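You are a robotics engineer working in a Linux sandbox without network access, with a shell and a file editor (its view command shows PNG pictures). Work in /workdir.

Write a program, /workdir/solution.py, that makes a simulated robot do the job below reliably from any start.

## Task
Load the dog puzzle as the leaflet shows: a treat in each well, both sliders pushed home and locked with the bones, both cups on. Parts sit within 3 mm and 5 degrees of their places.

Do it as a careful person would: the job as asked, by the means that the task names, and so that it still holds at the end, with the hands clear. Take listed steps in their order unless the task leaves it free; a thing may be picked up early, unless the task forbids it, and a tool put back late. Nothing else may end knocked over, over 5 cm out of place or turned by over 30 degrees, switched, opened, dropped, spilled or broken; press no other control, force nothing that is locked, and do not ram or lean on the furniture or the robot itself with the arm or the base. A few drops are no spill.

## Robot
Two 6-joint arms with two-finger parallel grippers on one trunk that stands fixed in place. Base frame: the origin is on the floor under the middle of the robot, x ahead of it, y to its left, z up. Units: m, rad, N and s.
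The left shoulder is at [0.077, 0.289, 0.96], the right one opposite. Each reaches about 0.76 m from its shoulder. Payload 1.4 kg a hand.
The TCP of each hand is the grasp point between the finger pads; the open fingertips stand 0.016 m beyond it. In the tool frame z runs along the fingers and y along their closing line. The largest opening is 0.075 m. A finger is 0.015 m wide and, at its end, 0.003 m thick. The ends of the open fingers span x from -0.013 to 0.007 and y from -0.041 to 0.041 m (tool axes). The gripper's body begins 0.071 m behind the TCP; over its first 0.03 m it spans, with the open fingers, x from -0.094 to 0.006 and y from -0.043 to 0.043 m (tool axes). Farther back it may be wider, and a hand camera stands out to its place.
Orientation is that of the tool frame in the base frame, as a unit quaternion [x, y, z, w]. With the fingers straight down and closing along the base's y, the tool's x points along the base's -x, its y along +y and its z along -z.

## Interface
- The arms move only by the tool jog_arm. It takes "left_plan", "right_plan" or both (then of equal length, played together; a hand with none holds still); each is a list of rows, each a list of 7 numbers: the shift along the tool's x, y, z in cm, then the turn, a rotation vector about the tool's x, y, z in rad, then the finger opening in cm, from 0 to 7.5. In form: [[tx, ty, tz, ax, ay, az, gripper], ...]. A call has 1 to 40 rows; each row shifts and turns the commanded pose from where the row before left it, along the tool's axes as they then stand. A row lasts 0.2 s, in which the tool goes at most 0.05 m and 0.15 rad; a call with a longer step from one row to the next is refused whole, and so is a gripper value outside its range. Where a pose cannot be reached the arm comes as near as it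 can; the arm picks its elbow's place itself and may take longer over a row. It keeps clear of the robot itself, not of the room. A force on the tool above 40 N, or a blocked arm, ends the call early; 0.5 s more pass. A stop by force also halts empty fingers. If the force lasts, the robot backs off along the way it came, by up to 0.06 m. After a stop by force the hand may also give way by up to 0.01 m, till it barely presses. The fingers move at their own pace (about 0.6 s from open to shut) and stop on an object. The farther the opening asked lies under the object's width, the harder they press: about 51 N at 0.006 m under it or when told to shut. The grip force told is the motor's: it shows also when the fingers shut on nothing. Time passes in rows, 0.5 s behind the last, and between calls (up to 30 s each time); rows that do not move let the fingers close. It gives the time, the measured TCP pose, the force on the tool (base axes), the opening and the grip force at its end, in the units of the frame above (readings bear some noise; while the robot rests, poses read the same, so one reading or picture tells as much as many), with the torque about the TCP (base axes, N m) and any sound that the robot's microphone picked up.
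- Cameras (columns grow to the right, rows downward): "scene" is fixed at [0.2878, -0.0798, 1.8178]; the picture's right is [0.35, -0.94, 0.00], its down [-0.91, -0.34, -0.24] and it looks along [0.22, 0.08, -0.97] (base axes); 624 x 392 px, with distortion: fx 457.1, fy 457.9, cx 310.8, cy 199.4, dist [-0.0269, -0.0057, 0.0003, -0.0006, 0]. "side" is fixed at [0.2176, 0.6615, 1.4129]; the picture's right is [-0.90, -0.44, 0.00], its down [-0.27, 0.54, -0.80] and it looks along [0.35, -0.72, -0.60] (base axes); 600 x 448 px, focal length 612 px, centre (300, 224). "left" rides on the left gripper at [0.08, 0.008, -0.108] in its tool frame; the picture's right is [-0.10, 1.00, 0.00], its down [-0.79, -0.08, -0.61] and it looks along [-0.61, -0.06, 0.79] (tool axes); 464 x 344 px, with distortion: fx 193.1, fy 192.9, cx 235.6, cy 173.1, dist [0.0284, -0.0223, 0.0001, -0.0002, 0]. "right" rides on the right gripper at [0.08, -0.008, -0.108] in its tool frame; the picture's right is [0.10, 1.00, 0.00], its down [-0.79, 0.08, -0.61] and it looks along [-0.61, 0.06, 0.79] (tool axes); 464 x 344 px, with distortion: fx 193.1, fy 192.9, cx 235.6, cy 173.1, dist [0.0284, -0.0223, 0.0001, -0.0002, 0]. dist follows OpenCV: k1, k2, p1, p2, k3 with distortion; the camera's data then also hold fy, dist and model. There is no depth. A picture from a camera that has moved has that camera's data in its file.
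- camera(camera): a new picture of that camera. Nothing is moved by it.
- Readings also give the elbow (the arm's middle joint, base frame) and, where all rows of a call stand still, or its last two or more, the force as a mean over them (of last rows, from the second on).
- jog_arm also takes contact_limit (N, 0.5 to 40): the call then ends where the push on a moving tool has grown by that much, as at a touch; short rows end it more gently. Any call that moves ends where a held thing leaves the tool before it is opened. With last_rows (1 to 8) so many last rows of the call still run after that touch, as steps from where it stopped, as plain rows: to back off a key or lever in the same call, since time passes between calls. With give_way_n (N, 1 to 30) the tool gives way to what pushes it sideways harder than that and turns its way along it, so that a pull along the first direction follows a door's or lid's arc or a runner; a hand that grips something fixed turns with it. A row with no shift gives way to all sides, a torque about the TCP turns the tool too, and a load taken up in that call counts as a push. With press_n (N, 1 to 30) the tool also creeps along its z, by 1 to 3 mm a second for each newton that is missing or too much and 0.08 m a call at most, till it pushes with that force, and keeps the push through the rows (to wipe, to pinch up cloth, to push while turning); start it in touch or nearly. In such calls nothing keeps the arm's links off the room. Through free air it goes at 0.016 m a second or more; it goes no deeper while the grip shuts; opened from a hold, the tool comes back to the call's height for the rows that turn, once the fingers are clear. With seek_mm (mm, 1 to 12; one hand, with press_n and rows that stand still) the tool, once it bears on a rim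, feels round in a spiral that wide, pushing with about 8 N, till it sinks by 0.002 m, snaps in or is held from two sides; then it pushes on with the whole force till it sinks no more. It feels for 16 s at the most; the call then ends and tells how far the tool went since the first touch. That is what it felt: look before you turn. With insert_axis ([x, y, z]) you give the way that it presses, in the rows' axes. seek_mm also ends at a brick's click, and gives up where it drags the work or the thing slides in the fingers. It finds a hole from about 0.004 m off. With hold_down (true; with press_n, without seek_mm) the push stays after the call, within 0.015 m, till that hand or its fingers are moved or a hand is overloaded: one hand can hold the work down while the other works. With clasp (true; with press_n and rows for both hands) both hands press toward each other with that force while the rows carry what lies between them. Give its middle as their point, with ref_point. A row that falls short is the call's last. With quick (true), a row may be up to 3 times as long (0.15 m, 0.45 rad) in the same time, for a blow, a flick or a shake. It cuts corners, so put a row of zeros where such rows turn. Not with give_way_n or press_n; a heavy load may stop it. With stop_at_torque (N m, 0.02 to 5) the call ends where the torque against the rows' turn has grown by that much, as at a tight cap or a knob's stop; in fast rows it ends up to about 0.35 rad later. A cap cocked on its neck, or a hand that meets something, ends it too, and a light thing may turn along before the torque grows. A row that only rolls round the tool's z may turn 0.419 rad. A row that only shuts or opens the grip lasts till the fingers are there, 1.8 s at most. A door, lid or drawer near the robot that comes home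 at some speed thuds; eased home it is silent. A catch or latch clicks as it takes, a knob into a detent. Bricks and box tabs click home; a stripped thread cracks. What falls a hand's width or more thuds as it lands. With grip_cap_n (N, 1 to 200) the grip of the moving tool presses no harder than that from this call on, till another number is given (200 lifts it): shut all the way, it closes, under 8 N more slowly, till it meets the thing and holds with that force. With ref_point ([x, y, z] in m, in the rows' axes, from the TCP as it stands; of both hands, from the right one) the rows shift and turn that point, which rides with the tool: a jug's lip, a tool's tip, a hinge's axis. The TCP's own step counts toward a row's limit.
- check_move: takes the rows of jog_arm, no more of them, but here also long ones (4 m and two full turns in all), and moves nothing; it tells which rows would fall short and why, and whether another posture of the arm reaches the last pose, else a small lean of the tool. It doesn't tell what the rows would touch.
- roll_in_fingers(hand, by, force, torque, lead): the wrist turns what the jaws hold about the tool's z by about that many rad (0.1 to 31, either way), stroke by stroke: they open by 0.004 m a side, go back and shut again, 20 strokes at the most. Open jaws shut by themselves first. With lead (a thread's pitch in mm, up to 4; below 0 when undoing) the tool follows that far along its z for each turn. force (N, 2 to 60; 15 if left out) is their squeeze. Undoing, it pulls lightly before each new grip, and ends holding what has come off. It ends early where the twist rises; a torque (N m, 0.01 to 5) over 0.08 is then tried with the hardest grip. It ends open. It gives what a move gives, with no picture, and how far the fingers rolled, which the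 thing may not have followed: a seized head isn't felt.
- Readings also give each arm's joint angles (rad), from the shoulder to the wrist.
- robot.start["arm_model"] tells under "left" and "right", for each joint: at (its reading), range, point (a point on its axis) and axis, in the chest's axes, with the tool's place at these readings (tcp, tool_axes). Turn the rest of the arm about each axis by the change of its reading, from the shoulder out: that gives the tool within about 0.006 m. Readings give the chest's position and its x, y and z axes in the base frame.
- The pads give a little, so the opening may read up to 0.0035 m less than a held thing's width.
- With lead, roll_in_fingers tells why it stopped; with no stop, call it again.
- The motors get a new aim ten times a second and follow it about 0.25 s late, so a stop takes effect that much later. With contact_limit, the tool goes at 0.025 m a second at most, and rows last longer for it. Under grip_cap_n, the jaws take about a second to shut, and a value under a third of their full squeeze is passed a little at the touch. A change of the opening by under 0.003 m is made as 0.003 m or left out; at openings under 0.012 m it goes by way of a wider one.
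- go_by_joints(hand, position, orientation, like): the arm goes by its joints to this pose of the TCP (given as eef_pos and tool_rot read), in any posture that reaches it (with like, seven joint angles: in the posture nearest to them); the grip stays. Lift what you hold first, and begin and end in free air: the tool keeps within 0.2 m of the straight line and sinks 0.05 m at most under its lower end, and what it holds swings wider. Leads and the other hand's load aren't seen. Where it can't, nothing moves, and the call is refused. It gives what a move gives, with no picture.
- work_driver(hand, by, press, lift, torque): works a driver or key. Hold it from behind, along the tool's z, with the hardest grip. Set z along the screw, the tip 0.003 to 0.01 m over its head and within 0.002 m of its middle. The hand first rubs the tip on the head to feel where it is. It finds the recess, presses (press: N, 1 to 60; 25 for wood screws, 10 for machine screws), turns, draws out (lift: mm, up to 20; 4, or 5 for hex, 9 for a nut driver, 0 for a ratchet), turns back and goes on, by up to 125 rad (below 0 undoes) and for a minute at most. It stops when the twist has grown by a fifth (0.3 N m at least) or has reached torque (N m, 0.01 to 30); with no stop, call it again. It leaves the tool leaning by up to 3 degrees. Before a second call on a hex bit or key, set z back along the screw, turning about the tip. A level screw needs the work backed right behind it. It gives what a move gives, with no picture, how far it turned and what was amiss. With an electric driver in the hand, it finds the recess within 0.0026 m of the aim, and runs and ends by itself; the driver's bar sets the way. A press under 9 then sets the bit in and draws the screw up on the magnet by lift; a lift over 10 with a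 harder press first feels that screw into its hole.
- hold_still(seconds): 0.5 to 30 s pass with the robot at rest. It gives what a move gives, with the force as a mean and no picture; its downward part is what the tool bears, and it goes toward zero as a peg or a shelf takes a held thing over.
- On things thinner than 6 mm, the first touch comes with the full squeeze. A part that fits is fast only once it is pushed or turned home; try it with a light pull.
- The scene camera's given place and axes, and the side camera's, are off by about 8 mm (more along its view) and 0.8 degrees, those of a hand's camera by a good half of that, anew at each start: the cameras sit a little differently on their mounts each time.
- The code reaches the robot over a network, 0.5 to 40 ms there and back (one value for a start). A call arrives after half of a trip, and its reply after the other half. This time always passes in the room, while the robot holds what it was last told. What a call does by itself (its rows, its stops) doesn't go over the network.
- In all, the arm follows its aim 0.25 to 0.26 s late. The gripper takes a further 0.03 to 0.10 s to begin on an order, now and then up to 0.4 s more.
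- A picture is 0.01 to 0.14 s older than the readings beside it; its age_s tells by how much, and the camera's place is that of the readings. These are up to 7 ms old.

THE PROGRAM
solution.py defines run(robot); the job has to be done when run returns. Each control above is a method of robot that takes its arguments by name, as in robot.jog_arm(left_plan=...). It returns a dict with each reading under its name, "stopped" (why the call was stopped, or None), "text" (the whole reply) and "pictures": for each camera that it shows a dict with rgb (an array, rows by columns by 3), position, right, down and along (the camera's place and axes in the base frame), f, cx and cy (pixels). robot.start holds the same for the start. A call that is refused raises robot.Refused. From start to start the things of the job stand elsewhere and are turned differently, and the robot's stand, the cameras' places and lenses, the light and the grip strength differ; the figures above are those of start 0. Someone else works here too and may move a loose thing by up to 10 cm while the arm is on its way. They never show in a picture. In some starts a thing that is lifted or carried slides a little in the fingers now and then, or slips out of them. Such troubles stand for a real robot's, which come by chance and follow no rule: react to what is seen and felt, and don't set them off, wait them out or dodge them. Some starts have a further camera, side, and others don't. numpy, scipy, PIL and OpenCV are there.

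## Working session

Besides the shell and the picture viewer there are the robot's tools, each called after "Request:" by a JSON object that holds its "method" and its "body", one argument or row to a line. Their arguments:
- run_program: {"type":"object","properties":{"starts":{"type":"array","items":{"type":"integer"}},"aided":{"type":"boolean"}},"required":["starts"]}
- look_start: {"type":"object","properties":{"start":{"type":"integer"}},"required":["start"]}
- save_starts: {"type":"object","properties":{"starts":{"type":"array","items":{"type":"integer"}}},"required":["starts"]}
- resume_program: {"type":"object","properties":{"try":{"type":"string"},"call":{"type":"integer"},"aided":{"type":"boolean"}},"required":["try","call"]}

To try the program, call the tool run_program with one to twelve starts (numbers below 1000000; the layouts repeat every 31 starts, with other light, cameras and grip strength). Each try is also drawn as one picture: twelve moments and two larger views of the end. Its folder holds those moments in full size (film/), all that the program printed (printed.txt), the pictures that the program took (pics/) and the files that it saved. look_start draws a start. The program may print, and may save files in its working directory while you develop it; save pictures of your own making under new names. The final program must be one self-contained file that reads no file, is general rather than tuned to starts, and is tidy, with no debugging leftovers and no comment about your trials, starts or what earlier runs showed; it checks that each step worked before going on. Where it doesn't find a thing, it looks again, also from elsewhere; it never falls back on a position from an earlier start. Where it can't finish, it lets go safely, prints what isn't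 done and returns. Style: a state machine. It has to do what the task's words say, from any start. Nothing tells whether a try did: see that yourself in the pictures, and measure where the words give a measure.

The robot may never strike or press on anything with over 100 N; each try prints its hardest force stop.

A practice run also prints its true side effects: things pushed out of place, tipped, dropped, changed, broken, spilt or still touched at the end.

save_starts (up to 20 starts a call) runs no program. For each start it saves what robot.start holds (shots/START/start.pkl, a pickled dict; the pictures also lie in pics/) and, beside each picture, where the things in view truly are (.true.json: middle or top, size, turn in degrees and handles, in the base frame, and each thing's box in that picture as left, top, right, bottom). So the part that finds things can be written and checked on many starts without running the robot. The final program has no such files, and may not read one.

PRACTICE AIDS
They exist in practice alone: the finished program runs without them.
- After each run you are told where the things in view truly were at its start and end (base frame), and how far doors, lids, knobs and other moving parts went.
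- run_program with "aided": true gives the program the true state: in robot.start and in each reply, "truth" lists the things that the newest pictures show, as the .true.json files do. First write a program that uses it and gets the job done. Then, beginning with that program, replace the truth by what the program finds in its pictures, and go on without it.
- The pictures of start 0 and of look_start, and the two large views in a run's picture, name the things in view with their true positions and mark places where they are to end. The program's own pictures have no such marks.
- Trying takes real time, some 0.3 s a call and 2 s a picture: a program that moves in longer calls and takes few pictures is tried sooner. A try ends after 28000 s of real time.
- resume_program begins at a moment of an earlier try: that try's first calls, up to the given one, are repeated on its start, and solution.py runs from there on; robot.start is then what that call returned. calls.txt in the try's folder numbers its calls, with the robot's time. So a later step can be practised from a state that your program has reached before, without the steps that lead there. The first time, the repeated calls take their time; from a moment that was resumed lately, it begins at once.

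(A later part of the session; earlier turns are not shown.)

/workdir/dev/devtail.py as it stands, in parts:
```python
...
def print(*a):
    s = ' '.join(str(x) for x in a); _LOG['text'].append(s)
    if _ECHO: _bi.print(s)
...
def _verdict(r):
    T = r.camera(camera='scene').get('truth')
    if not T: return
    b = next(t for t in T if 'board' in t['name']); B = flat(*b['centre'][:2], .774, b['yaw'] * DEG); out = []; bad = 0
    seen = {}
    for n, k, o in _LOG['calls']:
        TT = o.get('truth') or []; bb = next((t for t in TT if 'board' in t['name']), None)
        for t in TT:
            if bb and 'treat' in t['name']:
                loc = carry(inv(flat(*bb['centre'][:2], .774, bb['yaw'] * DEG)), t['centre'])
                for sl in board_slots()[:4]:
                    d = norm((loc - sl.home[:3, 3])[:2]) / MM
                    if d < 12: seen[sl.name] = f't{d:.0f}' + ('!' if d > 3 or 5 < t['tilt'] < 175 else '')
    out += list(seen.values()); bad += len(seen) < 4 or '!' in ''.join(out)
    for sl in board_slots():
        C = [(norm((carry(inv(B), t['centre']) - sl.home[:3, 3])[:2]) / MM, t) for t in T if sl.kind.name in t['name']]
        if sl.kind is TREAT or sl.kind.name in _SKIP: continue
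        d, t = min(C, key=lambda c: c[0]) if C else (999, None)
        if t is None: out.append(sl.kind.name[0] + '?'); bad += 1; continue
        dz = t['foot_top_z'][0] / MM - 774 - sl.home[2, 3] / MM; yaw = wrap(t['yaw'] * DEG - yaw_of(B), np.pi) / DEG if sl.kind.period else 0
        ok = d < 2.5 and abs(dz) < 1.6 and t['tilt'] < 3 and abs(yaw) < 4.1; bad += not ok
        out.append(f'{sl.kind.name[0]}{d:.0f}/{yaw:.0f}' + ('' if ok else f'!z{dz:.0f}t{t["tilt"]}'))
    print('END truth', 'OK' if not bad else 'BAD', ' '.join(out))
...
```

Request:
{"method": "run_program", "body": {
  "starts": [1001,1002,1003,1004,1005,1006,1007,1008,1009,1010,1011,1012]
}}

```text
start 1001: the program ran to its end; ended at 813 s after 417 calls; force stops 0; side effects: none; picture: runs/028_start1001/film.png
truly, at the start (base frame, m): dog puzzle board middle [0.478, 0.088, 0.757], turned -84.0 degrees; liver treat middle [0.432, -0.164, 0.75], turned 73.0 degrees; liver treat middle [0.431, -0.204, 0.75], turned -90.0 degrees; liver treat middle [0.422, -0.265, 0.75], turned -72.0 degrees; liver treat middle [0.346, -0.23, 0.746], turned 173.0 degrees; puzzle slider middle [0.499, -0.162, 0.757], turned -90.0 degrees; puzzle cup middle [0.666, -0.305, 0.762], turned 126.0 degrees; locking bone middle [0.487, -0.23, 0.765], turned -90.0 degrees; puzzle slider middle [0.499, -0.298, 0.757], turned -90.0 degrees; puzzle cup middle [0.571, -0.29, 0.766], turned -90.0 degrees; locking bone middle [0.599, -0.206, 0.765], turned 159.0 degrees; puzzle parts tray middle [0.505, -0.23, 0.746], turned -90.0 degrees
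truly, at the end (base frame, m): dog puzzle board middle [0.478, 0.088, 0.757], turned -84.0 degrees; liver treat middle [0.42, 0.17, 0.766], turned 119.0 degrees; liver treat middle [0.512, 0.203, 0.755], turned 26.0 degrees; liver treat middle [0.44, -0.004, 0.766], turned -6.0 degrees; liver treat middle [0.537, -0.017, 0.755], turned -171.0 degrees; puzzle slider middle [0.511, 0.205, 0.777], turned -84.0 degrees; puzzle cup middle [0.421, 0.171, 0.79], turned -147.0 degrees; locking bone middle [0.532, 0.02, 0.77], turned -83.0 degrees; puzzle slider middle [0.535, -0.019, 0.777], turned -84.0 degrees; puzzle cup middle [0.441, -0.006, 0.79], turned -24.0 degrees; locking bone middle [0.516, 0.166, 0.77], turned -84.0 degrees; small yellow t-shirt middle [0.562, 0.441, 0.774], its own corners (two of the hem, then the upper outer ends) [[0.562, 0.372, 0.742], [0.562, 0.429, 0.741], [0.656, 0.47, 0.741], [0.48, 0.382, 0.745]], the middle of its top edge [0.567, 0.532, 0.741], 21% lying open; puzzle parts tray middle [0.505, -0.23, 0.746], turned -90.0 degrees
The puzzle is loaded.

start 1002: the program ran to its end; ended at 770 s after 405 calls; force stops 0; side effects: none; picture: runs/028_start1002/film.png
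truly, at the start (base frame, m): dog puzzle board middle [0.49, 0.285, 0.757], turned -90.0 degrees; liver treat middle [0.444, 0.049, 0.75], turned -148.0 degrees; liver treat middle [0.431, -0.004, 0.75], turned -90.0 degrees; liver treat middle [0.431, -0.056, 0.75], turned -90.0 degrees; liver treat middle [0.322, -0.065, 0.746], turned 119.0 degrees; puzzle slider middle [0.499, 0.038, 0.757], turned -90.0 degrees; puzzle cup middle [0.587, 0.044, 0.766], turned 145.0 degrees; locking bone middle [0.487, -0.03, 0.765], turned -90.0 degrees; puzzle slider middle [0.499, -0.098, 0.757], turned -90.0 degrees; puzzle cup middle [0.571, -0.09, 0.766], turned -90.0 degrees; locking bone middle [0.674, -0.065, 0.761], turned 108.0 degrees; puzzle parts tray middle [0.505, -0.03, 0.746], turned -90.0 degrees
truly, at the end (base frame, m): dog puzzle board middle [0.49, 0.285, 0.757], turned -90.0 degrees; liver treat middle [0.442, 0.372, 0.766], turned -99.0 degrees; liver treat middle [0.536, 0.397, 0.755], turned -60.0 degrees; liver treat middle [0.537, 0.173, 0.755], turned -51.0 degrees; liver treat middle [0.442, 0.196, 0.766], turned 89.0 degrees; puzzle slider middle [0.537, 0.172, 0.777], turned -90.0 degrees; puzzle cup middle [0.442, 0.372, 0.79], turned -176.0 degrees; locking bone middle [0.536, 0.359, 0.77], turned -90.0 degrees; puzzle slider middle [0.537, 0.398, 0.777], turned -90.0 degrees; puzzle cup middle [0.442, 0.196, 0.79], turned -31.0 degrees; locking bone middle [0.536, 0.212, 0.77], turned -89.0 degrees; small yellow t-shirt middle [0.562, 0.641, 0.774], its own corners (two of the hem, then the upper outer ends) [[0.562, 0.572, 0.742], [0.562, 0.629, 0.741], [0.656, 0.67, 0.741], [0.48, 0.582, 0.745]], the middle of its top edge [0.567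, 0.732, 0.741], 21% lying open
The puzzle is loaded.

start 1003: the program ran to its end; ended at 897 s after 436 calls; force stops 0; side effects: none; picture: runs/028_start1003/film.png
truly, at the start (base frame, m): dog puzzle board middle [0.472, 0.188, 0.757], turned -87.0 degrees; liver treat middle [0.413, -0.039, 0.75], turned 132.0 degrees; liver treat middle [0.412, -0.11, 0.75], turned 108.0 degrees; liver treat middle [0.431, -0.156, 0.75], turned -90.0 degrees; liver treat middle [0.299, -0.184, 0.746], turned -79.0 degrees; puzzle slider middle [0.499, -0.062, 0.757], turned -90.0 degrees; puzzle cup middle [0.571, -0.07, 0.766], turned -90.0 degrees; locking bone middle [0.525, -0.129, 0.765], turned -173.0 degrees; puzzle slider middle [0.499, -0.198, 0.757], turned -90.0 degrees; puzzle cup middle [0.659, -0.209, 0.762], turned -126.0 degrees; locking bone middle [0.634, -0.096, 0.761], turned -173.0 degrees; puzzle parts tray middle [0.505, -0.13, 0.746], turned -90.0 degrees
truly, at the end (base frame, m): dog puzzle board middle [0.472, 0.188, 0.757], turned -87.0 degrees; liver treat middle [0.428, 0.098, 0.766], turned 106.0 degrees; liver treat middle [0.513, 0.302, 0.755], turned -169.0 degrees; liver treat middle [0.42, 0.273, 0.766], turned -28.0 degrees; liver treat middle [0.522, 0.079, 0.755], turned -17.0 degrees; puzzle slider middle [0.524, 0.077, 0.777], turned -87.0 degrees; puzzle cup middle [0.429, 0.097, 0.79], turned -67.0 degrees; locking bone middle [0.514, 0.263, 0.77], turned -87.0 degrees; puzzle slider middle [0.513, 0.303, 0.777], turned -87.0 degrees; puzzle cup middle [0.42, 0.274, 0.79], turned -53.0 degrees; locking bone middle [0.522, 0.117, 0.77], turned -87.0 degrees; small yellow t-shirt middle [0.562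, 0.541, 0.774], its own corners (two of the hem, then the upper outer ends) [[0.562, 0.472, 0.742], [0.562, 0.529, 0.741], [0.656, 0.57, 0.741], [0.48, 0.482, 0.745]], the middle of its top edge [0.567, 0.632, 0.741], 21% lying open; puzzle parts tray middle [0.505, -0.129, 0.746], turned -90.0 degrees
grasp ended early: the slider is not between the fingers
The puzzle is loaded.

start 1004: the program ran to its end; ended at 902 s after 442 calls; force stops 0; side effects: none; picture: runs/028_start1004/film.png
truly, at the start (base frame, m): dog puzzle board middle [0.49, 0.185, 0.757], turned -90.0 degrees; liver treat middle [0.431, -0.052, 0.75], turned -90.0 degrees; liver treat middle [0.431, -0.104, 0.75], turned -90.0 degrees; liver treat middle [0.431, -0.156, 0.75], turned -90.0 degrees; liver treat middle [0.405, -0.224, 0.75], turned 44.0 degrees; puzzle slider middle [0.48, -0.036, 0.757], turned 95.0 degrees; puzzle cup middle [0.562, -0.067, 0.766], turned -2.0 degrees; locking bone middle [0.521, -0.131, 0.765], turned -130.0 degrees; puzzle slider middle [0.499, -0.198, 0.757], turned -90.0 degrees; puzzle cup middle [0.647, -0.153, 0.762], turned -37.0 degrees; locking bone middle [0.583, -0.195, 0.765], turned 96.0 degrees; puzzle parts tray middle [0.505, -0.13, 0.746], turned -90.0 degrees
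truly, at the end (base frame, m): dog puzzle board middle [0.49, 0.185, 0.757], turned -90.0 degrees; liver treat middle [0.443, 0.274, 0.766], turned -69.0 degrees; liver treat middle [0.537, 0.297, 0.755], turned -41.0 degrees; liver treat middle [0.442, 0.097, 0.766], turned -60.0 degrees; liver treat middle [0.537, 0.073, 0.755], turned 114.0 degrees; puzzle slider middle [0.537, 0.072, 0.777], turned 90.0 degrees; puzzle cup middle [0.442, 0.098, 0.79], turned 28.0 degrees; locking bone middle [0.536, 0.259, 0.77], turned 90.0 degrees; puzzle slider middle [0.537, 0.298, 0.777], turned 90.0 degrees; puzzle cup middle [0.443, 0.274, 0.79], turned 44.0 degrees; locking bone middle [0.536, 0.111, 0.77], turned -91.0 degrees; small yellow t-shirt middle [0.562, 0.541, 0.774], its own corners (two of the hem, then the upper outer ends) [[0.562, 0.472, 0.742], [0.562, 0.529, 0.741], [0.656, 0.57, 0.741], [0.48, 0.482, 0.745]], the middle of its top edge [0.567, 0.632, 0.741], 21% lying open; puzzle parts tray middle [0.505, -0.13, 0.746], turned -90.0 degrees
The puzzle is loaded.

start 1005: the program ran to its end; ended at 920 s after 456 calls; force stops 0; side effects: none; picture: runs/028_start1005/film.png
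truly, at the start (base frame, m): dog puzzle board middle [0.48, 0.185, 0.757], turned -82.0 degrees; liver treat middle [0.413, -0.047, 0.75], turned 179.0 degrees; liver treat middle [0.431, -0.104, 0.75], turned -90.0 degrees; liver treat middle [0.431, -0.156, 0.75], turned -90.0 degrees; liver treat middle [0.416, -0.21, 0.75], turned -62.0 degrees; puzzle slider middle [0.499, -0.062, 0.757], turned -90.0 degrees; puzzle cup middle [0.571, -0.07, 0.766], turned -90.0 degrees; locking bone middle [0.487, -0.13, 0.765], turned -90.0 degrees; puzzle slider middle [0.499, -0.198, 0.757], turned -90.0 degrees; puzzle cup middle [0.571, -0.19, 0.766], turned -90.0 degrees; locking bone middle [0.671, -0.185, 0.761], turned 23.0 degrees; puzzle parts tray middle [0.505, -0.13, 0.746], turned -90.0 degrees
truly, at the end (base frame, m): dog puzzle board middle [0.48, 0.185, 0.757], turned -82.0 degrees; liver treat middle [0.421, 0.266, 0.766], turned 177.0 degrees; liver treat middle [0.509, 0.302, 0.755], turned -44.0 degrees; liver treat middle [0.445, 0.091, 0.766], turned -62.0 degrees; liver treat middle [0.542, 0.081, 0.755], turned 15.0 degrees; puzzle slider middle [0.542, 0.08, 0.777], turned -82.0 degrees; puzzle cup middle [0.421, 0.266, 0.79], turned -45.0 degrees; locking bone middle [0.515, 0.265, 0.77], turned -82.0 degrees; puzzle slider middle [0.51, 0.304, 0.777], turned 98.0 degrees; puzzle cup middle [0.446, 0.092, 0.79], turned -54.0 degrees; locking bone middle [0.536, 0.119, 0.77], turned 98.0 degrees; small yellow t-shirt middle [0.562, 0.541, 0.774], its own corners (two of the hem, then the upper outer ends) [[0.562, 0.472, 0.742], [0.562, 0.529, 0.741], [0.656, 0.57, 0.741], [0.48, 0.482, 0.745]], the middle of its top edge [0.567, 0.632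, 0.741], 21% lying open; puzzle parts tray middle [0.505, -0.13, 0.746], turned -90.0 degrees
The puzzle is loaded.

start 1006: the program ran to its end; ended at 1004 s after 489 calls; force stops 0; side effects: none; picture: runs/028_start1006/film.png
truly, at the start (base frame, m): dog puzzle board middle [0.54, 0.135, 0.757], turned -90.0 degrees; liver treat middle [0.456, -0.115, 0.75], turned 76.0 degrees; liver treat middle [0.481, -0.154, 0.75], turned -90.0 degrees; liver treat middle [0.481, -0.206, 0.75], turned -90.0 degrees; liver treat middle [0.398, -0.185, 0.746], turned -49.0 degrees; puzzle slider middle [0.549, -0.112, 0.757], turned -90.0 degrees; puzzle cup middle [0.621, -0.12, 0.766], turned -90.0 degrees; locking bone middle [0.537, -0.18, 0.765], turned -90.0 degrees; puzzle slider middle [0.549, -0.248, 0.757], turned -90.0 degrees; puzzle cup middle [0.621, -0.24, 0.766], turned -90.0 degrees; locking bone middle [0.726, -0.245, 0.761], turned 75.0 degrees; puzzle parts tray middle [0.555, -0.18, 0.746], turned -90.0 degrees
truly, at the end (base frame, m): dog puzzle board middle [0.54, 0.135, 0.757], turned -90.0 degrees; liver treat middle [0.587, 0.247, 0.755], turned 143.0 degrees; liver treat middle [0.491, 0.049, 0.766], turned -71.0 degrees; liver treat middle [0.492, 0.223, 0.766], turned -41.0 degrees; liver treat middle [0.585, 0.023, 0.755], turned 0.0 degrees; puzzle slider middle [0.585, 0.022, 0.777], turned -90.0 degrees; puzzle cup middle [0.491, 0.222, 0.79], turned -72.0 degrees; locking bone middle [0.586, 0.208, 0.77], turned 90.0 degrees; puzzle slider middle [0.587, 0.248, 0.777], turned 90.0 degrees; puzzle cup middle [0.491, 0.048, 0.79], turned -51.0 degrees; locking bone middle [0.586, 0.062, 0.77], turned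 -90.0 degrees; small yellow t-shirt middle [0.612, 0.491, 0.774], its own corners (two of the hem, then the upper outer ends) [[0.612, 0.422, 0.742], [0.612, 0.479, 0.741], [0.706, 0.52, 0.741], [0.53, 0.432, 0.745]], the middle of its top edge [0.617, 0.582, 0.741], 21% lying open; puzzle parts tray middle [0.555, -0.18, 0.746], turned -90.0 degrees
grasp ended early: the treat is not between the fingers
The puzzle is loaded.

start 1007: the program ran to its end; ended at 996 s after 519 calls; force stops 0; side effects: none; picture: runs/028_start1007/film.png
truly, at the start (base frame, m): dog puzzle board middle [0.47, 0.083, 0.757], turned -174.0 degrees; liver treat middle [0.447, -0.145, 0.75], turned -45.0 degrees; liver treat middle [0.431, -0.204, 0.75], turned -90.0 degrees; liver treat middle [0.431, -0.256, 0.75], turned -90.0 degrees; liver treat middle [0.329, -0.211, 0.746], turned 98.0 degrees; puzzle slider middle [0.505, -0.155, 0.757], turned 85.0 degrees; puzzle cup middle [0.582, -0.159, 0.766], turned 7.0 degrees; locking bone middle [0.487, -0.23, 0.765], turned -90.0 degrees; puzzle slider middle [0.499, -0.298, 0.757], turned -90.0 degrees; puzzle cup middle [0.571, -0.29, 0.766], turned -90.0 degrees; locking bone middle [0.638, -0.224, 0.761], turned -97.0 degrees; puzzle parts tray middle [0.505, -0.23, 0.746], turned -90.0 degrees
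truly, at the end (base frame, m): dog puzzle board middle [0.47, 0.083, 0.757], turned -174.0 degrees; liver treat middle [0.362, 0.028, 0.755], turned 74.0 degrees; liver treat middle [0.586, 0.05, 0.755], turned -4.0 degrees; liver treat middle [0.551, 0.14, 0.766], turned -34.0 degrees; liver treat middle [0.377, 0.123, 0.766], turned 64.0 degrees; puzzle slider middle [0.587, 0.049, 0.777], turned -174.0 degrees; puzzle cup middle [0.551, 0.139, 0.79], turned -11.0 degrees; locking bone middle [0.401, 0.03, 0.77], turned 6.0 degrees; puzzle slider middle [0.362, 0.026, 0.777], turned 6.0 degrees; puzzle cup middle [0.378, 0.122, 0.79], turned 26.0 degrees; locking bone middle [0.548, 0.045, 0.77], turned 6.0 degrees; small yellow t-shirt middle [0.562, 0.441, 0.774], its own corners (two of the hem, then the upper outer ends) [[0.562, 0.372, 0.742], [0.562, 0.429, 0.741], [0.656, 0.47, 0.741], [0.48, 0.382, 0.745]], the middle of its top edge [0.567, 0.532, 0.741], 21% lying open; puzzle parts tray middle [0.505, -0.23, 0.746], turned -90.0 degrees
insert ended early: the slot is not under the cup
The puzzle is loaded.

start 1008: the program ran to its end; ended at 804 s after 393 calls; force stops 0; side effects: none; picture: runs/028_start1008/film.png
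truly, at the start (base frame, m): dog puzzle board middle [0.49, 0.235, 0.757], turned -90.0 degrees; liver treat middle [0.414, -0.017, 0.75], turned -1.0 degrees; liver treat middle [0.431, -0.054, 0.75], turned -90.0 degrees; liver treat middle [0.405, -0.107, 0.75], turned -88.0 degrees; liver treat middle [0.309, -0.166, 0.746], turned 124.0 degrees; puzzle slider middle [0.474, 0.012, 0.757], turned -151.0 degrees; puzzle cup middle [0.571, -0.02, 0.766], turned -90.0 degrees; locking bone middle [0.492, -0.067, 0.765], turned 38.0 degrees; puzzle slider middle [0.499, -0.148, 0.757], turned -90.0 degrees; puzzle cup middle [0.577, -0.119, 0.766], turned -35.0 degrees; locking bone middle [0.678, -0.136, 0.761], turned 40.0 degrees; puzzle parts tray middle [0.505, -0.08, 0.746], turned -90.0 degrees
truly, at the end (base frame, m): dog puzzle board middle [0.49, 0.235, 0.757], turned -90.0 degrees; liver treat middle [0.441, 0.147, 0.766], turned -1.0 degrees; liver treat middle [0.443, 0.323, 0.766], turned -69.0 degrees; liver treat middle [0.535, 0.123, 0.755], turned -108.0 degrees; liver treat middle [0.537, 0.347, 0.755], turned -156.0 degrees; puzzle slider middle [0.536, 0.348, 0.777], turned -90.0 degrees; puzzle cup middle [0.443, 0.324, 0.79], turned -60.0 degrees; locking bone middle [0.536, 0.162, 0.77], turned 89.0 degrees; puzzle slider middle [0.537, 0.122, 0.777], turned 90.0 degrees; puzzle cup middle [0.441, 0.146, 0.79], turned 25.0 degrees; locking bone middle [0.536, 0.308, 0.77], turned 90.0 degrees; small yellow t-shirt middle [0.562, 0.591, 0.774], its own corners (two of the hem, then the upper outer ends) [[0.562, 0.522, 0.742], [0.562, 0.579, 0.741], [0.656, 0.62, 0.741], [0.48, 0.532, 0.745]], the middle of its top edge [0.567, 0.682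, 0.741], 21% lying open
The puzzle is loaded.

start 1009: the program ran to its end; ended at 818 s after 448 calls; force stops 0; side effects: none; picture: runs/028_start1009/film.png
truly, at the start (base frame, m): dog puzzle board middle [0.474, 0.285, 0.757], turned 123.0 degrees; liver treat middle [0.423, 0.033, 0.75], turned -89.0 degrees; liver treat middle [0.431, -0.004, 0.75], turned -90.0 degrees; liver treat middle [0.448, -0.047, 0.75], turned 9.0 degrees; liver treat middle [0.325, -0.065, 0.746], turned -132.0 degrees; puzzle slider middle [0.499, 0.047, 0.757], turned 82.0 degrees; puzzle cup middle [0.571, 0.03, 0.766], turned -90.0 degrees; locking bone middle [0.487, -0.03, 0.765], turned -90.0 degrees; puzzle slider middle [0.499, -0.098, 0.757], turned -90.0 degrees; puzzle cup middle [0.579, -0.115, 0.766], turned -117.0 degrees; locking bone middle [0.67, -0.059, 0.761], turned -120.0 degrees; puzzle parts tray middle [0.505, -0.03, 0.746], turned -90.0 degrees
truly, at the end (base frame, m): dog puzzle board middle [0.474, 0.285, 0.757], turned 123.0 degrees; liver treat middle [0.468, 0.385, 0.766], turned -27.0 degrees; liver treat middle [0.375, 0.355, 0.755], turned -87.0 degrees; liver treat middle [0.564, 0.238, 0.766], turned -9.0 degrees; liver treat middle [0.495, 0.166, 0.755], turned -110.0 degrees; puzzle slider middle [0.375, 0.356, 0.777], turned 123.0 degrees; puzzle cup middle [0.563, 0.238, 0.79], turned -67.0 degrees; locking bone middle [0.395, 0.322, 0.77], turned -58.0 degrees; puzzle slider middle [0.496, 0.165, 0.777], turned -57.0 degrees; puzzle cup middle [0.467, 0.386, 0.79], turned -24.0 degrees; locking bone middle [0.475, 0.199, 0.77], turned -57.0 degrees; small yellow t-shirt middle [0.562, 0.641, 0.774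], its own corners (two of the hem, then the upper outer ends) [[0.562, 0.572, 0.742], [0.562, 0.629, 0.741], [0.656, 0.67, 0.741], [0.48, 0.582, 0.745]], the middle of its top edge [0.567, 0.732, 0.741], 21% lying open
The puzzle is loaded.

start 1010: the program ran to its end; ended at 922 s after 468 calls; force stops 0; side effects: none; picture: runs/028_start1010/film.png
truly, at the start (base frame, m): dog puzzle board middle [0.484, 0.289, 0.757], turned -96.0 degrees; liver treat middle [0.406, 0.039, 0.75], turned -84.0 degrees; liver treat middle [0.431, -0.004, 0.75], turned -90.0 degrees; liver treat middle [0.413, -0.065, 0.75], turned 154.0 degrees; liver treat middle [0.336, -0.083, 0.746], turned -164.0 degrees; puzzle slider middle [0.499, 0.038, 0.757], turned -90.0 degrees; puzzle cup middle [0.669, -0.093, 0.762], turned -123.0 degrees; locking bone middle [0.487, -0.03, 0.765], turned -90.0 degrees; puzzle slider middle [0.499, -0.098, 0.757], turned -90.0 degrees; puzzle cup middle [0.571, -0.09, 0.766], turned -90.0 degrees; locking bone middle [0.635, 0.008, 0.761], turned -44.0 degrees; puzzle parts tray middle [0.505, -0.03, 0.746], turned -90.0 degrees
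truly, at the end (base frame, m): dog puzzle board middle [0.484, 0.289, 0.757], turned -96.0 degrees; liver treat middle [0.542, 0.396, 0.755], turned -67.0 degrees; liver treat middle [0.446, 0.381, 0.766], turned -56.0 degrees; liver treat middle [0.428, 0.206, 0.766], turned 138.0 degrees; liver treat middle [0.518, 0.173, 0.755], turned 171.0 degrees; puzzle slider middle [0.519, 0.172, 0.777], turned -96.0 degrees; puzzle cup middle [0.427, 0.207, 0.79], turned -58.0 degrees; locking bone middle [0.537, 0.357, 0.77], turned -96.0 degrees; puzzle slider middle [0.542, 0.397, 0.777], turned 84.0 degrees; puzzle cup middle [0.445, 0.382, 0.79], turned 5.0 degrees; locking bone middle [0.523, 0.211, 0.77], turned 84.0 degrees; small yellow t-shirt middle [0.562, 0.641, 0.774], its own corners (two of the hem, then the upper outer ends) [[0.562, 0.572, 0.742], [0.562, 0.629, 0.741], [0.656, 0.67, 0.741], [0.48, 0.582, 0.745]], the middle of its top edge [0.567, 0.732, 0.741], 21% lying open
The puzzle is loaded.

start 1011: the program ran to its end; ended at 1078 s after 521 calls; force stops 0; side effects: none; picture: runs/028_start1011/film.png
truly, at the start (base frame, m): dog puzzle board middle [0.49, 0.185, 0.757], turned -90.0 degrees; liver treat middle [0.431, -0.052, 0.75], turned -90.0 degrees; liver treat middle [0.431, -0.104, 0.75], turned -90.0 degrees; liver treat middle [0.524, -0.134, 0.75], turned -6.0 degrees; liver treat middle [0.34, -0.178, 0.746], turned -174.0 degrees; puzzle slider middle [0.499, -0.062, 0.757], turned -90.0 degrees; puzzle cup middle [0.583, -0.061, 0.766], turned -10.0 degrees; locking bone middle [0.487, -0.13, 0.765], turned -90.0 degrees; puzzle slider middle [0.499, -0.198, 0.757], turned -90.0 degrees; puzzle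 cup middle [0.571, -0.19, 0.766], turned -90.0 degrees; locking bone middle [0.67, -0.195, 0.761], turned 52.0 degrees; puzzle parts tray middle [0.505, -0.13, 0.746], turned -90.0 degrees
truly, at the end (base frame, m): dog puzzle board middle [0.49, 0.185, 0.757], turned -90.0 degrees; liver treat middle [0.536, 0.297, 0.755], turned -49.0 degrees; liver treat middle [0.44, 0.274, 0.766], turned -30.0 degrees; liver treat middle [0.445, 0.097, 0.766], turned 84.0 degrees; liver treat middle [0.538, 0.074, 0.755], turned -103.0 degrees; puzzle slider middle [0.538, 0.073, 0.777], turned -90.0 degrees; puzzle cup middle [0.442, 0.274, 0.79], turned 117.0 degrees; locking bone middle [0.535, 0.259, 0.77], turned 90.0 degrees; puzzle slider middle [0.536, 0.299, 0.777], turned 90.0 degrees; puzzle cup middle [0.444, 0.097, 0.79], turned -50.0 degrees; locking bone middle [0.537, 0.112, 0.77], turned -90.0 degrees; small yellow t-shirt middle [0.562, 0.541, 0.774], its own corners (two of the hem, then the upper outer ends) [[0.562, 0.472, 0.742], [0.562, 0.529, 0.741], [0.656, 0.57, 0.741], [0.48, 0.482, 0.745]], the middle of its top edge [0.567, 0.632, 0.741], 21% lying open; puzzle parts tray middle [0.505, -0.13, 0.746], turned -90.0 degrees
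grasp ended early: the treat is not between the fingers
grasp ended early: the cup is not between the fingers
The puzzle is loaded.

start 1012: the program ran to its end; ended at 1067 s after 524 calls; force stops 0; side effects: none; picture: runs/028_start1012/film.png
truly, at the start (base frame, m): dog puzzle board middle [0.484, 0.184, 0.757], turned -77.0 degrees; liver treat middle [0.481, -0.052, 0.75], turned -90.0 degrees; liver treat middle [0.481, -0.104, 0.75], turned -90.0 degrees; liver treat middle [0.481, -0.156, 0.75], turned -90.0 degrees; liver treat middle [0.484, -0.235, 0.75], turned 175.0 degrees; puzzle slider middle [0.55, -0.041, 0.757], turned -120.0 degrees; puzzle cup middle [0.621, -0.07, 0.766], turned -90.0 degrees; locking bone middle [0.537, -0.13, 0.765], turned -90.0 degrees; puzzle slider middle [0.549, -0.198, 0.757], turned -90.0 degrees; puzzle cup middle [0.724, -0.202, 0.762], turned 94.0 degrees; locking bone middle [0.61, -0.13, 0.765], turned -90.0 degrees; puzzle parts tray middle [0.555, -0.13, 0.746], turned -90.0 degrees
truly, at the end (base frame, m): dog puzzle board middle [0.484, 0.184, 0.757], turned -77.0 degrees; liver treat middle [0.418, 0.259, 0.766], turned -57.0 degrees; liver treat middle [0.458, 0.087, 0.766], turned -76.0 degrees; liver treat middle [0.503, 0.304, 0.755], turned -8.0 degrees; liver treat middle [0.555, 0.085, 0.755], turned 168.0 degrees; puzzle slider middle [0.503, 0.305, 0.777], turned -77.0 degrees; puzzle cup middle [0.459, 0.087, 0.79], turned -56.0 degrees; locking bone middle [0.511, 0.266, 0.77], turned 103.0 degrees; puzzle slider middle [0.555, 0.085, 0.777], turned -77.0 degrees; puzzle cup middle [0.418, 0.26, 0.79], turned 166.0 degrees; locking bone middle [0.546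, 0.123, 0.77], turned 103.0 degrees; small yellow t-shirt middle [0.612, 0.541, 0.774], its own corners (two of the hem, then the upper outer ends) [[0.612, 0.472, 0.742], [0.612, 0.529, 0.741], [0.706, 0.57, 0.741], [0.53, 0.482, 0.745]], the middle of its top edge [0.617, 0.632, 0.741], 21% lying open; puzzle parts tray middle [0.555, -0.13, 0.746], turned -90.0 degrees
lift ended early: stopped in row 8 (right hand): the held thing left the tool; the commanded pose is now the measured one
The puzzle is loaded.
```

```bash
cd /workdir; cat > dev/judge.py <<'EOF'
"""judge.py FILE: rows 'start | board x y yaw | t x y z; s x y z yaw; b ...; c ...' (mm, deg) -> offsets from the homes."""
import sys, numpy as np
H={'t':[(s*112,46,755) for s in(1,-1)]+[(s*87.9,-48.2,766) for s in(1,-1)],'s':[(s*112.8,46,777) for s in(1,-1)],
   'b':[(s*73.5,46,770) for s in(1,-1)],'c':[(s*87.9,-48.2,790) for s in(1,-1)]}
for row in open(sys.argv[1]):
    if not row.strip(): continue
    n,b,ps=row.split('|'); bx,by,a=map(float,b.split()); c,s=np.cos(np.radians(a)),np.sin(np.radians(a)); out=[]; used=set(); worst=0; ok=True
    for p in sorted(ps.split(';'),key=lambda p:'tsbc'.index(p.split()[0])):
        k,*v=p.split(); v=list(map(float,v)); dx,dy=v[0]-bx,v[1]-by; q=np.array([c*dx+s*dy,-s*dx+c*dy])
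        i=min(range(len(H[k])),key=lambda i:np.hypot(*(q-H[k][i][:2]))); d=np.hypot(*(q-H[k][i][:2])); used.add((k,i))
        yaw=abs((v[3]-a+90)%180-90) if len(v)>3 else 0
        good=d<=3 and abs(v[2]-H[k][i][2])<=1 and yaw<=5; ok&=good; worst=max(worst,d)
        out.append(f'{k}{d:.1f}'+(f'/{yaw:.0f}' if len(v)>3 else '')+('' if good else '!'))
    print(n,'OK ' if ok and len(used)==10 else 'BAD',f'worst {worst:.1f}',' '.join(out))
EOF
cat > dev/end028.txt <<'EOF'
1001|478 88 -84|t 420 170 766;t 512 203 755;t 440 -4 766;t 537 -17 755;s 511 205 777 -84;c 421 171 790;b 532 20 770 -83;s 535 -19 777 -84;c 441 -6 790;b 516 166 770 -84
1002|490 285 -90|t 442 372 766;t 536 397 755;t 537 173 755;t 442 196 766;s 537 172 777 -90;c 442 372 790;b 536 359 770 -90;s 537 398 777 -90;c 442 196 790;b 536 212 770 -89
1003|472 188 -87|t 428 98 766;t 513 302 755;t 420 273 766;t 522 79 755;s 524 77 777 -87;c 429 97 790;b 514 263 770 -87;s 513 303 777 -87;c 420 274 790;b 522 117 770 -87
1004|490 185 -90|t 443 274 766;t 537 297 755;t 442 97 766;t 537 73 755;s 537 72 777 90;c 442 98 790;b 536 259 770 90;s 537 298 777 90;c 443 274 790;b 536 111 770 -91
1005|480 185 -82|t 421 266 766;t 509 302 755;t 445 91 766;t 542 81 755;s 542 80 777 -82;c 421 266 790;b 515 265 770 -82;s 510 304 777 98;c 446 92 790;b 536 119 770 98
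1006|540 135 -90|t 587 247 755;t 491 49 766;t 492 223 766;t 585 23 755;s 585 22 777 -90;c 491 222 790;b 586 208 770 90;s 587 248 777 90;c 491 48 790;b 586 62 770 -90
1007|470 83 -174|t 362 28 755;t 586 50 755;t 551 140 766;t 377 123 766;s 587 49 777 -174;c 551 139 790;b 401 30 770 6;s 362 26 777 6;c 378 122 790;b 548 45 770 6
1008|490 235 -90|t 441 147 766;t 443 323 766;t 535 123 755;t 537 347 755;s 536 348 777 -90;c 443 324 790;b 536 162 770 89;s 537 122 777 90;c 441 146 790;b 536 308 770 90
1009|474 285 123|t 468 385 766;t 375 355 755;t 564 238 766;t 495 166 755;s 375 356 777 123;c 563 238 790;b 395 322 770 -58;s 496 165 777 -57;c 467 386 790;b 475 199 770 -57
1010|484 289 -96|t 542 396 755;t 446 381 766;t 428 206 766;t 518 173 755;s 519 172 777 -96;c 427 207 790;b 537 357 770 -96;s 542 397 777 84;c 445 382 790;b 523 211 770 84
1011|490 185 -90|t 536 297 755;t 440 274 766;t 445 97 766;t 538 74 755;s 538 73 777 -90;c 442 274 790;b 535 259 770 90;s 536 299 777 90;c 444 97 790;b 537 112 770 -90
1012|484 184 -77|t 418 259 766;t 458 87 766;t 503 304 755;t 555 85 755;s 503 305 777 -77;c 459 87 790;b 511 266 770 103;s 555 85 777 -77;c 418 260 790;b 546 123 770 103
EOF
python3 dev/judge.py dev/end028.txt; cmp solution.py runs/028_start1001/solution.py && echo same program
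grep -n -i -B3 -A6 "left the tool" runs/028_start1012/calls.txt | cut -c1-220; head -5 runs/028_start1012/calls.txt | cut -c1-220
```

```text
1001 OK  worst 2.3 t1.0 t1.2 t0.9 t2.2 s1.0/0 s0.7/0 b0.6/1 b0.1/0 c0.6 c2.3
1002 OK  worst 1.1 t0.9 t0.0 t1.0 t1.1 s1.0/0 s1.0/0 b0.5/0 b0.5/1 c0.9 c1.1
1003 OK  worst 1.9 t0.6 t1.0 t0.8 t1.9 s0.8/0 s1.0/0 b0.8/0 b0.2/0 c0.9 c1.0
1004 OK  worst 1.6 t1.6 t1.0 t0.2 t1.0 s1.0/0 s1.0/0 b0.5/0 b0.5/1 c0.9 c1.6
1005 OK  worst 1.7 t1.2 t1.0 t0.6 t1.0 s0.8/0 s0.9/0 b0.9/0 b0.4/0 c1.2 c1.7
1006 OK  worst 2.1 t1.0 t2.1 t0.2 t1.0 s1.0/0 s1.0/0 b0.5/0 b0.5/0 c1.2 c1.2
1007 OK  worst 2.8 t2.8 t1.1 t1.4 t1.4 s0.0/0 s0.8/0 b0.8/0 b0.1/0 c1.8 c0.5
1008 OK  worst 1.6 t0.8 t1.2 t1.0 t1.0 s0.2/0 s1.0/0 b0.5/1 b0.5/0 c1.6 c1.4
1009 OK  worst 1.8 t1.5 t1.3 t1.8 t1.4 s1.8/0 s0.9/0 b0.6/1 b0.8/0 c0.8 c1.1
1010 OK  worst 1.3 t0.7 t0.9 t1.3 t0.2 s1.0/0 s0.8/0 b0.5/0 b0.9/0 c0.4 c0.6
1011 BAD worst 3.2 t0.0 t2.1 t3.2! t2.2 s2.2/0 s1.2/0 b1.1/0 b1.1/0 c1.1 c2.2
1012 OK  worst 2.3 t0.8 t1.3 t0.8 t1.0 s0.9/0 s1.0/0 b1.3/0 b0.7/0 c2.3 c1.4
same program
1 0.8 s go_by_joints
2 5.5 s jog_arm
3 6.2 s go_by_joints
4 10.3 s jog_arm
5 10.4 s camera
```

View /workdir/runs/028_start1012/film.png

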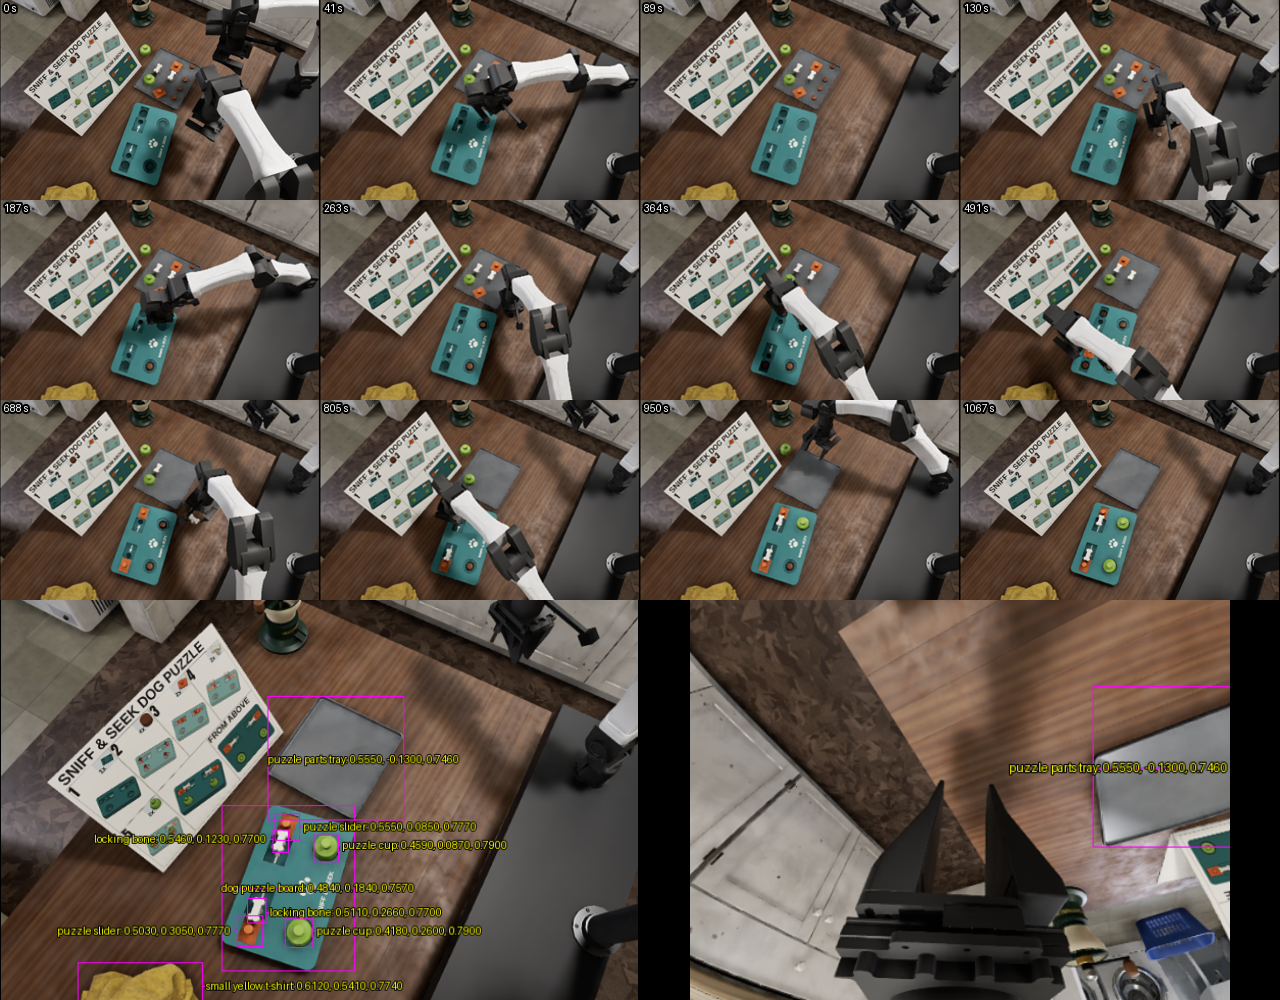

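```bash
cd /workdir; for a in -90.0 -89.75 -89.5; do grep ^1011 dev/end028.txt | sed "s/490 185 -90/490 185 $a/" > /tmp/j.txt; echo -n "board yaw $a: "; python3 dev/judge.py /tmp/j.txt; done
cat > dev/ends.py <<'EOF'
import cv2,glob,sys,numpy as np
ims=[]
for d in sorted(glob.glob(f'/workdir/runs/{sys.argv[1]}_*')):
    im=cv2.imread(sorted(glob.glob(d+'/film/11_*'))[0]); b,g,r=[im[...,k].astype(int) for k in range(3)]
    m=((g-r>25)&(b-r>20)).astype(np.uint8); n,l,st,c=cv2.connectedComponentsWithStats(cv2.morphologyEx(m,cv2.MORPH_CLOSE,np.ones((7,7))))
    x,y=c[1+st[1:,4].argmax()]; k=320/190
    im=cv2.warpAffine(im,np.array([[k,0,160-k*x],[0,k,160-k*y]]),(320,320),flags=cv2.INTER_CUBIC)
    cv2.putText(im,d.split('start')[1],(4,18),0,.6,(255,255,255),2); ims.append(im)
ims+=[0*ims[0]]*(-len(ims)%4)
cv2.imwrite('/workdir/v/ends.png',np.vstack([np.hstack(ims[k:k+4]) for k in range(0,len(ims),4)]))
EOF
python3 dev/ends.py 028
```

```text
board yaw -90.0: 1011 BAD worst 3.2 t0.0 t2.1 t3.2! t2.2 s2.2/0 s1.2/0 b1.1/0 b1.1/0 c1.1 c2.2
board yaw -89.75: 1011 OK  worst 2.8 t0.5 t1.9 t2.8 t1.7 s1.6/0 s1.1/0 b0.7/0 b0.7/0 c1.4 c1.8
board yaw -89.5: 1011 OK  worst 2.5 t1.1 t1.8 t2.5 t1.2 s1.1/0 s1.3/0 b0.4/0 b0.4/0 c1.8 c1.5
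```

View /workdir/v/ends.png

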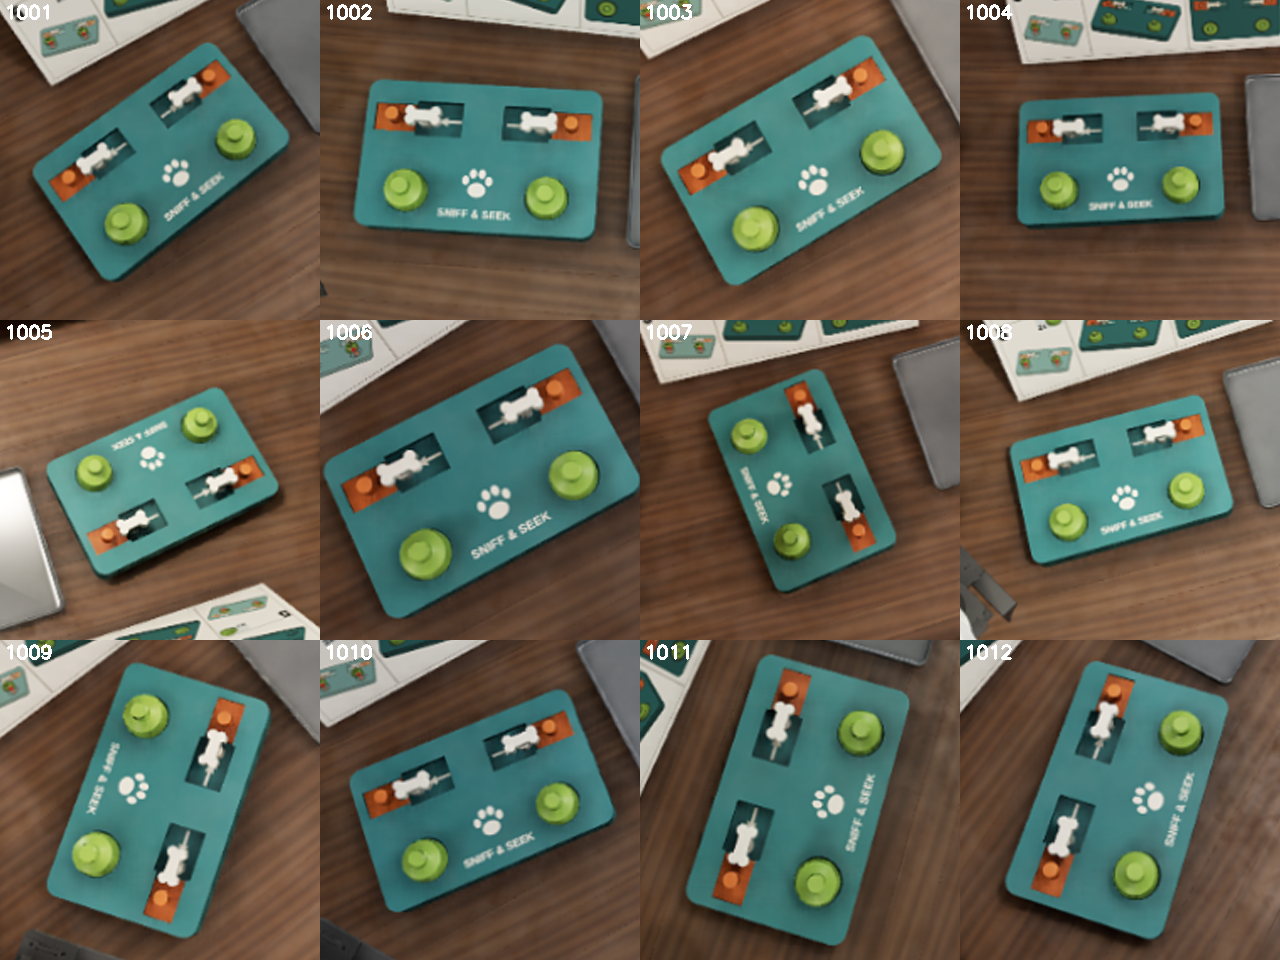

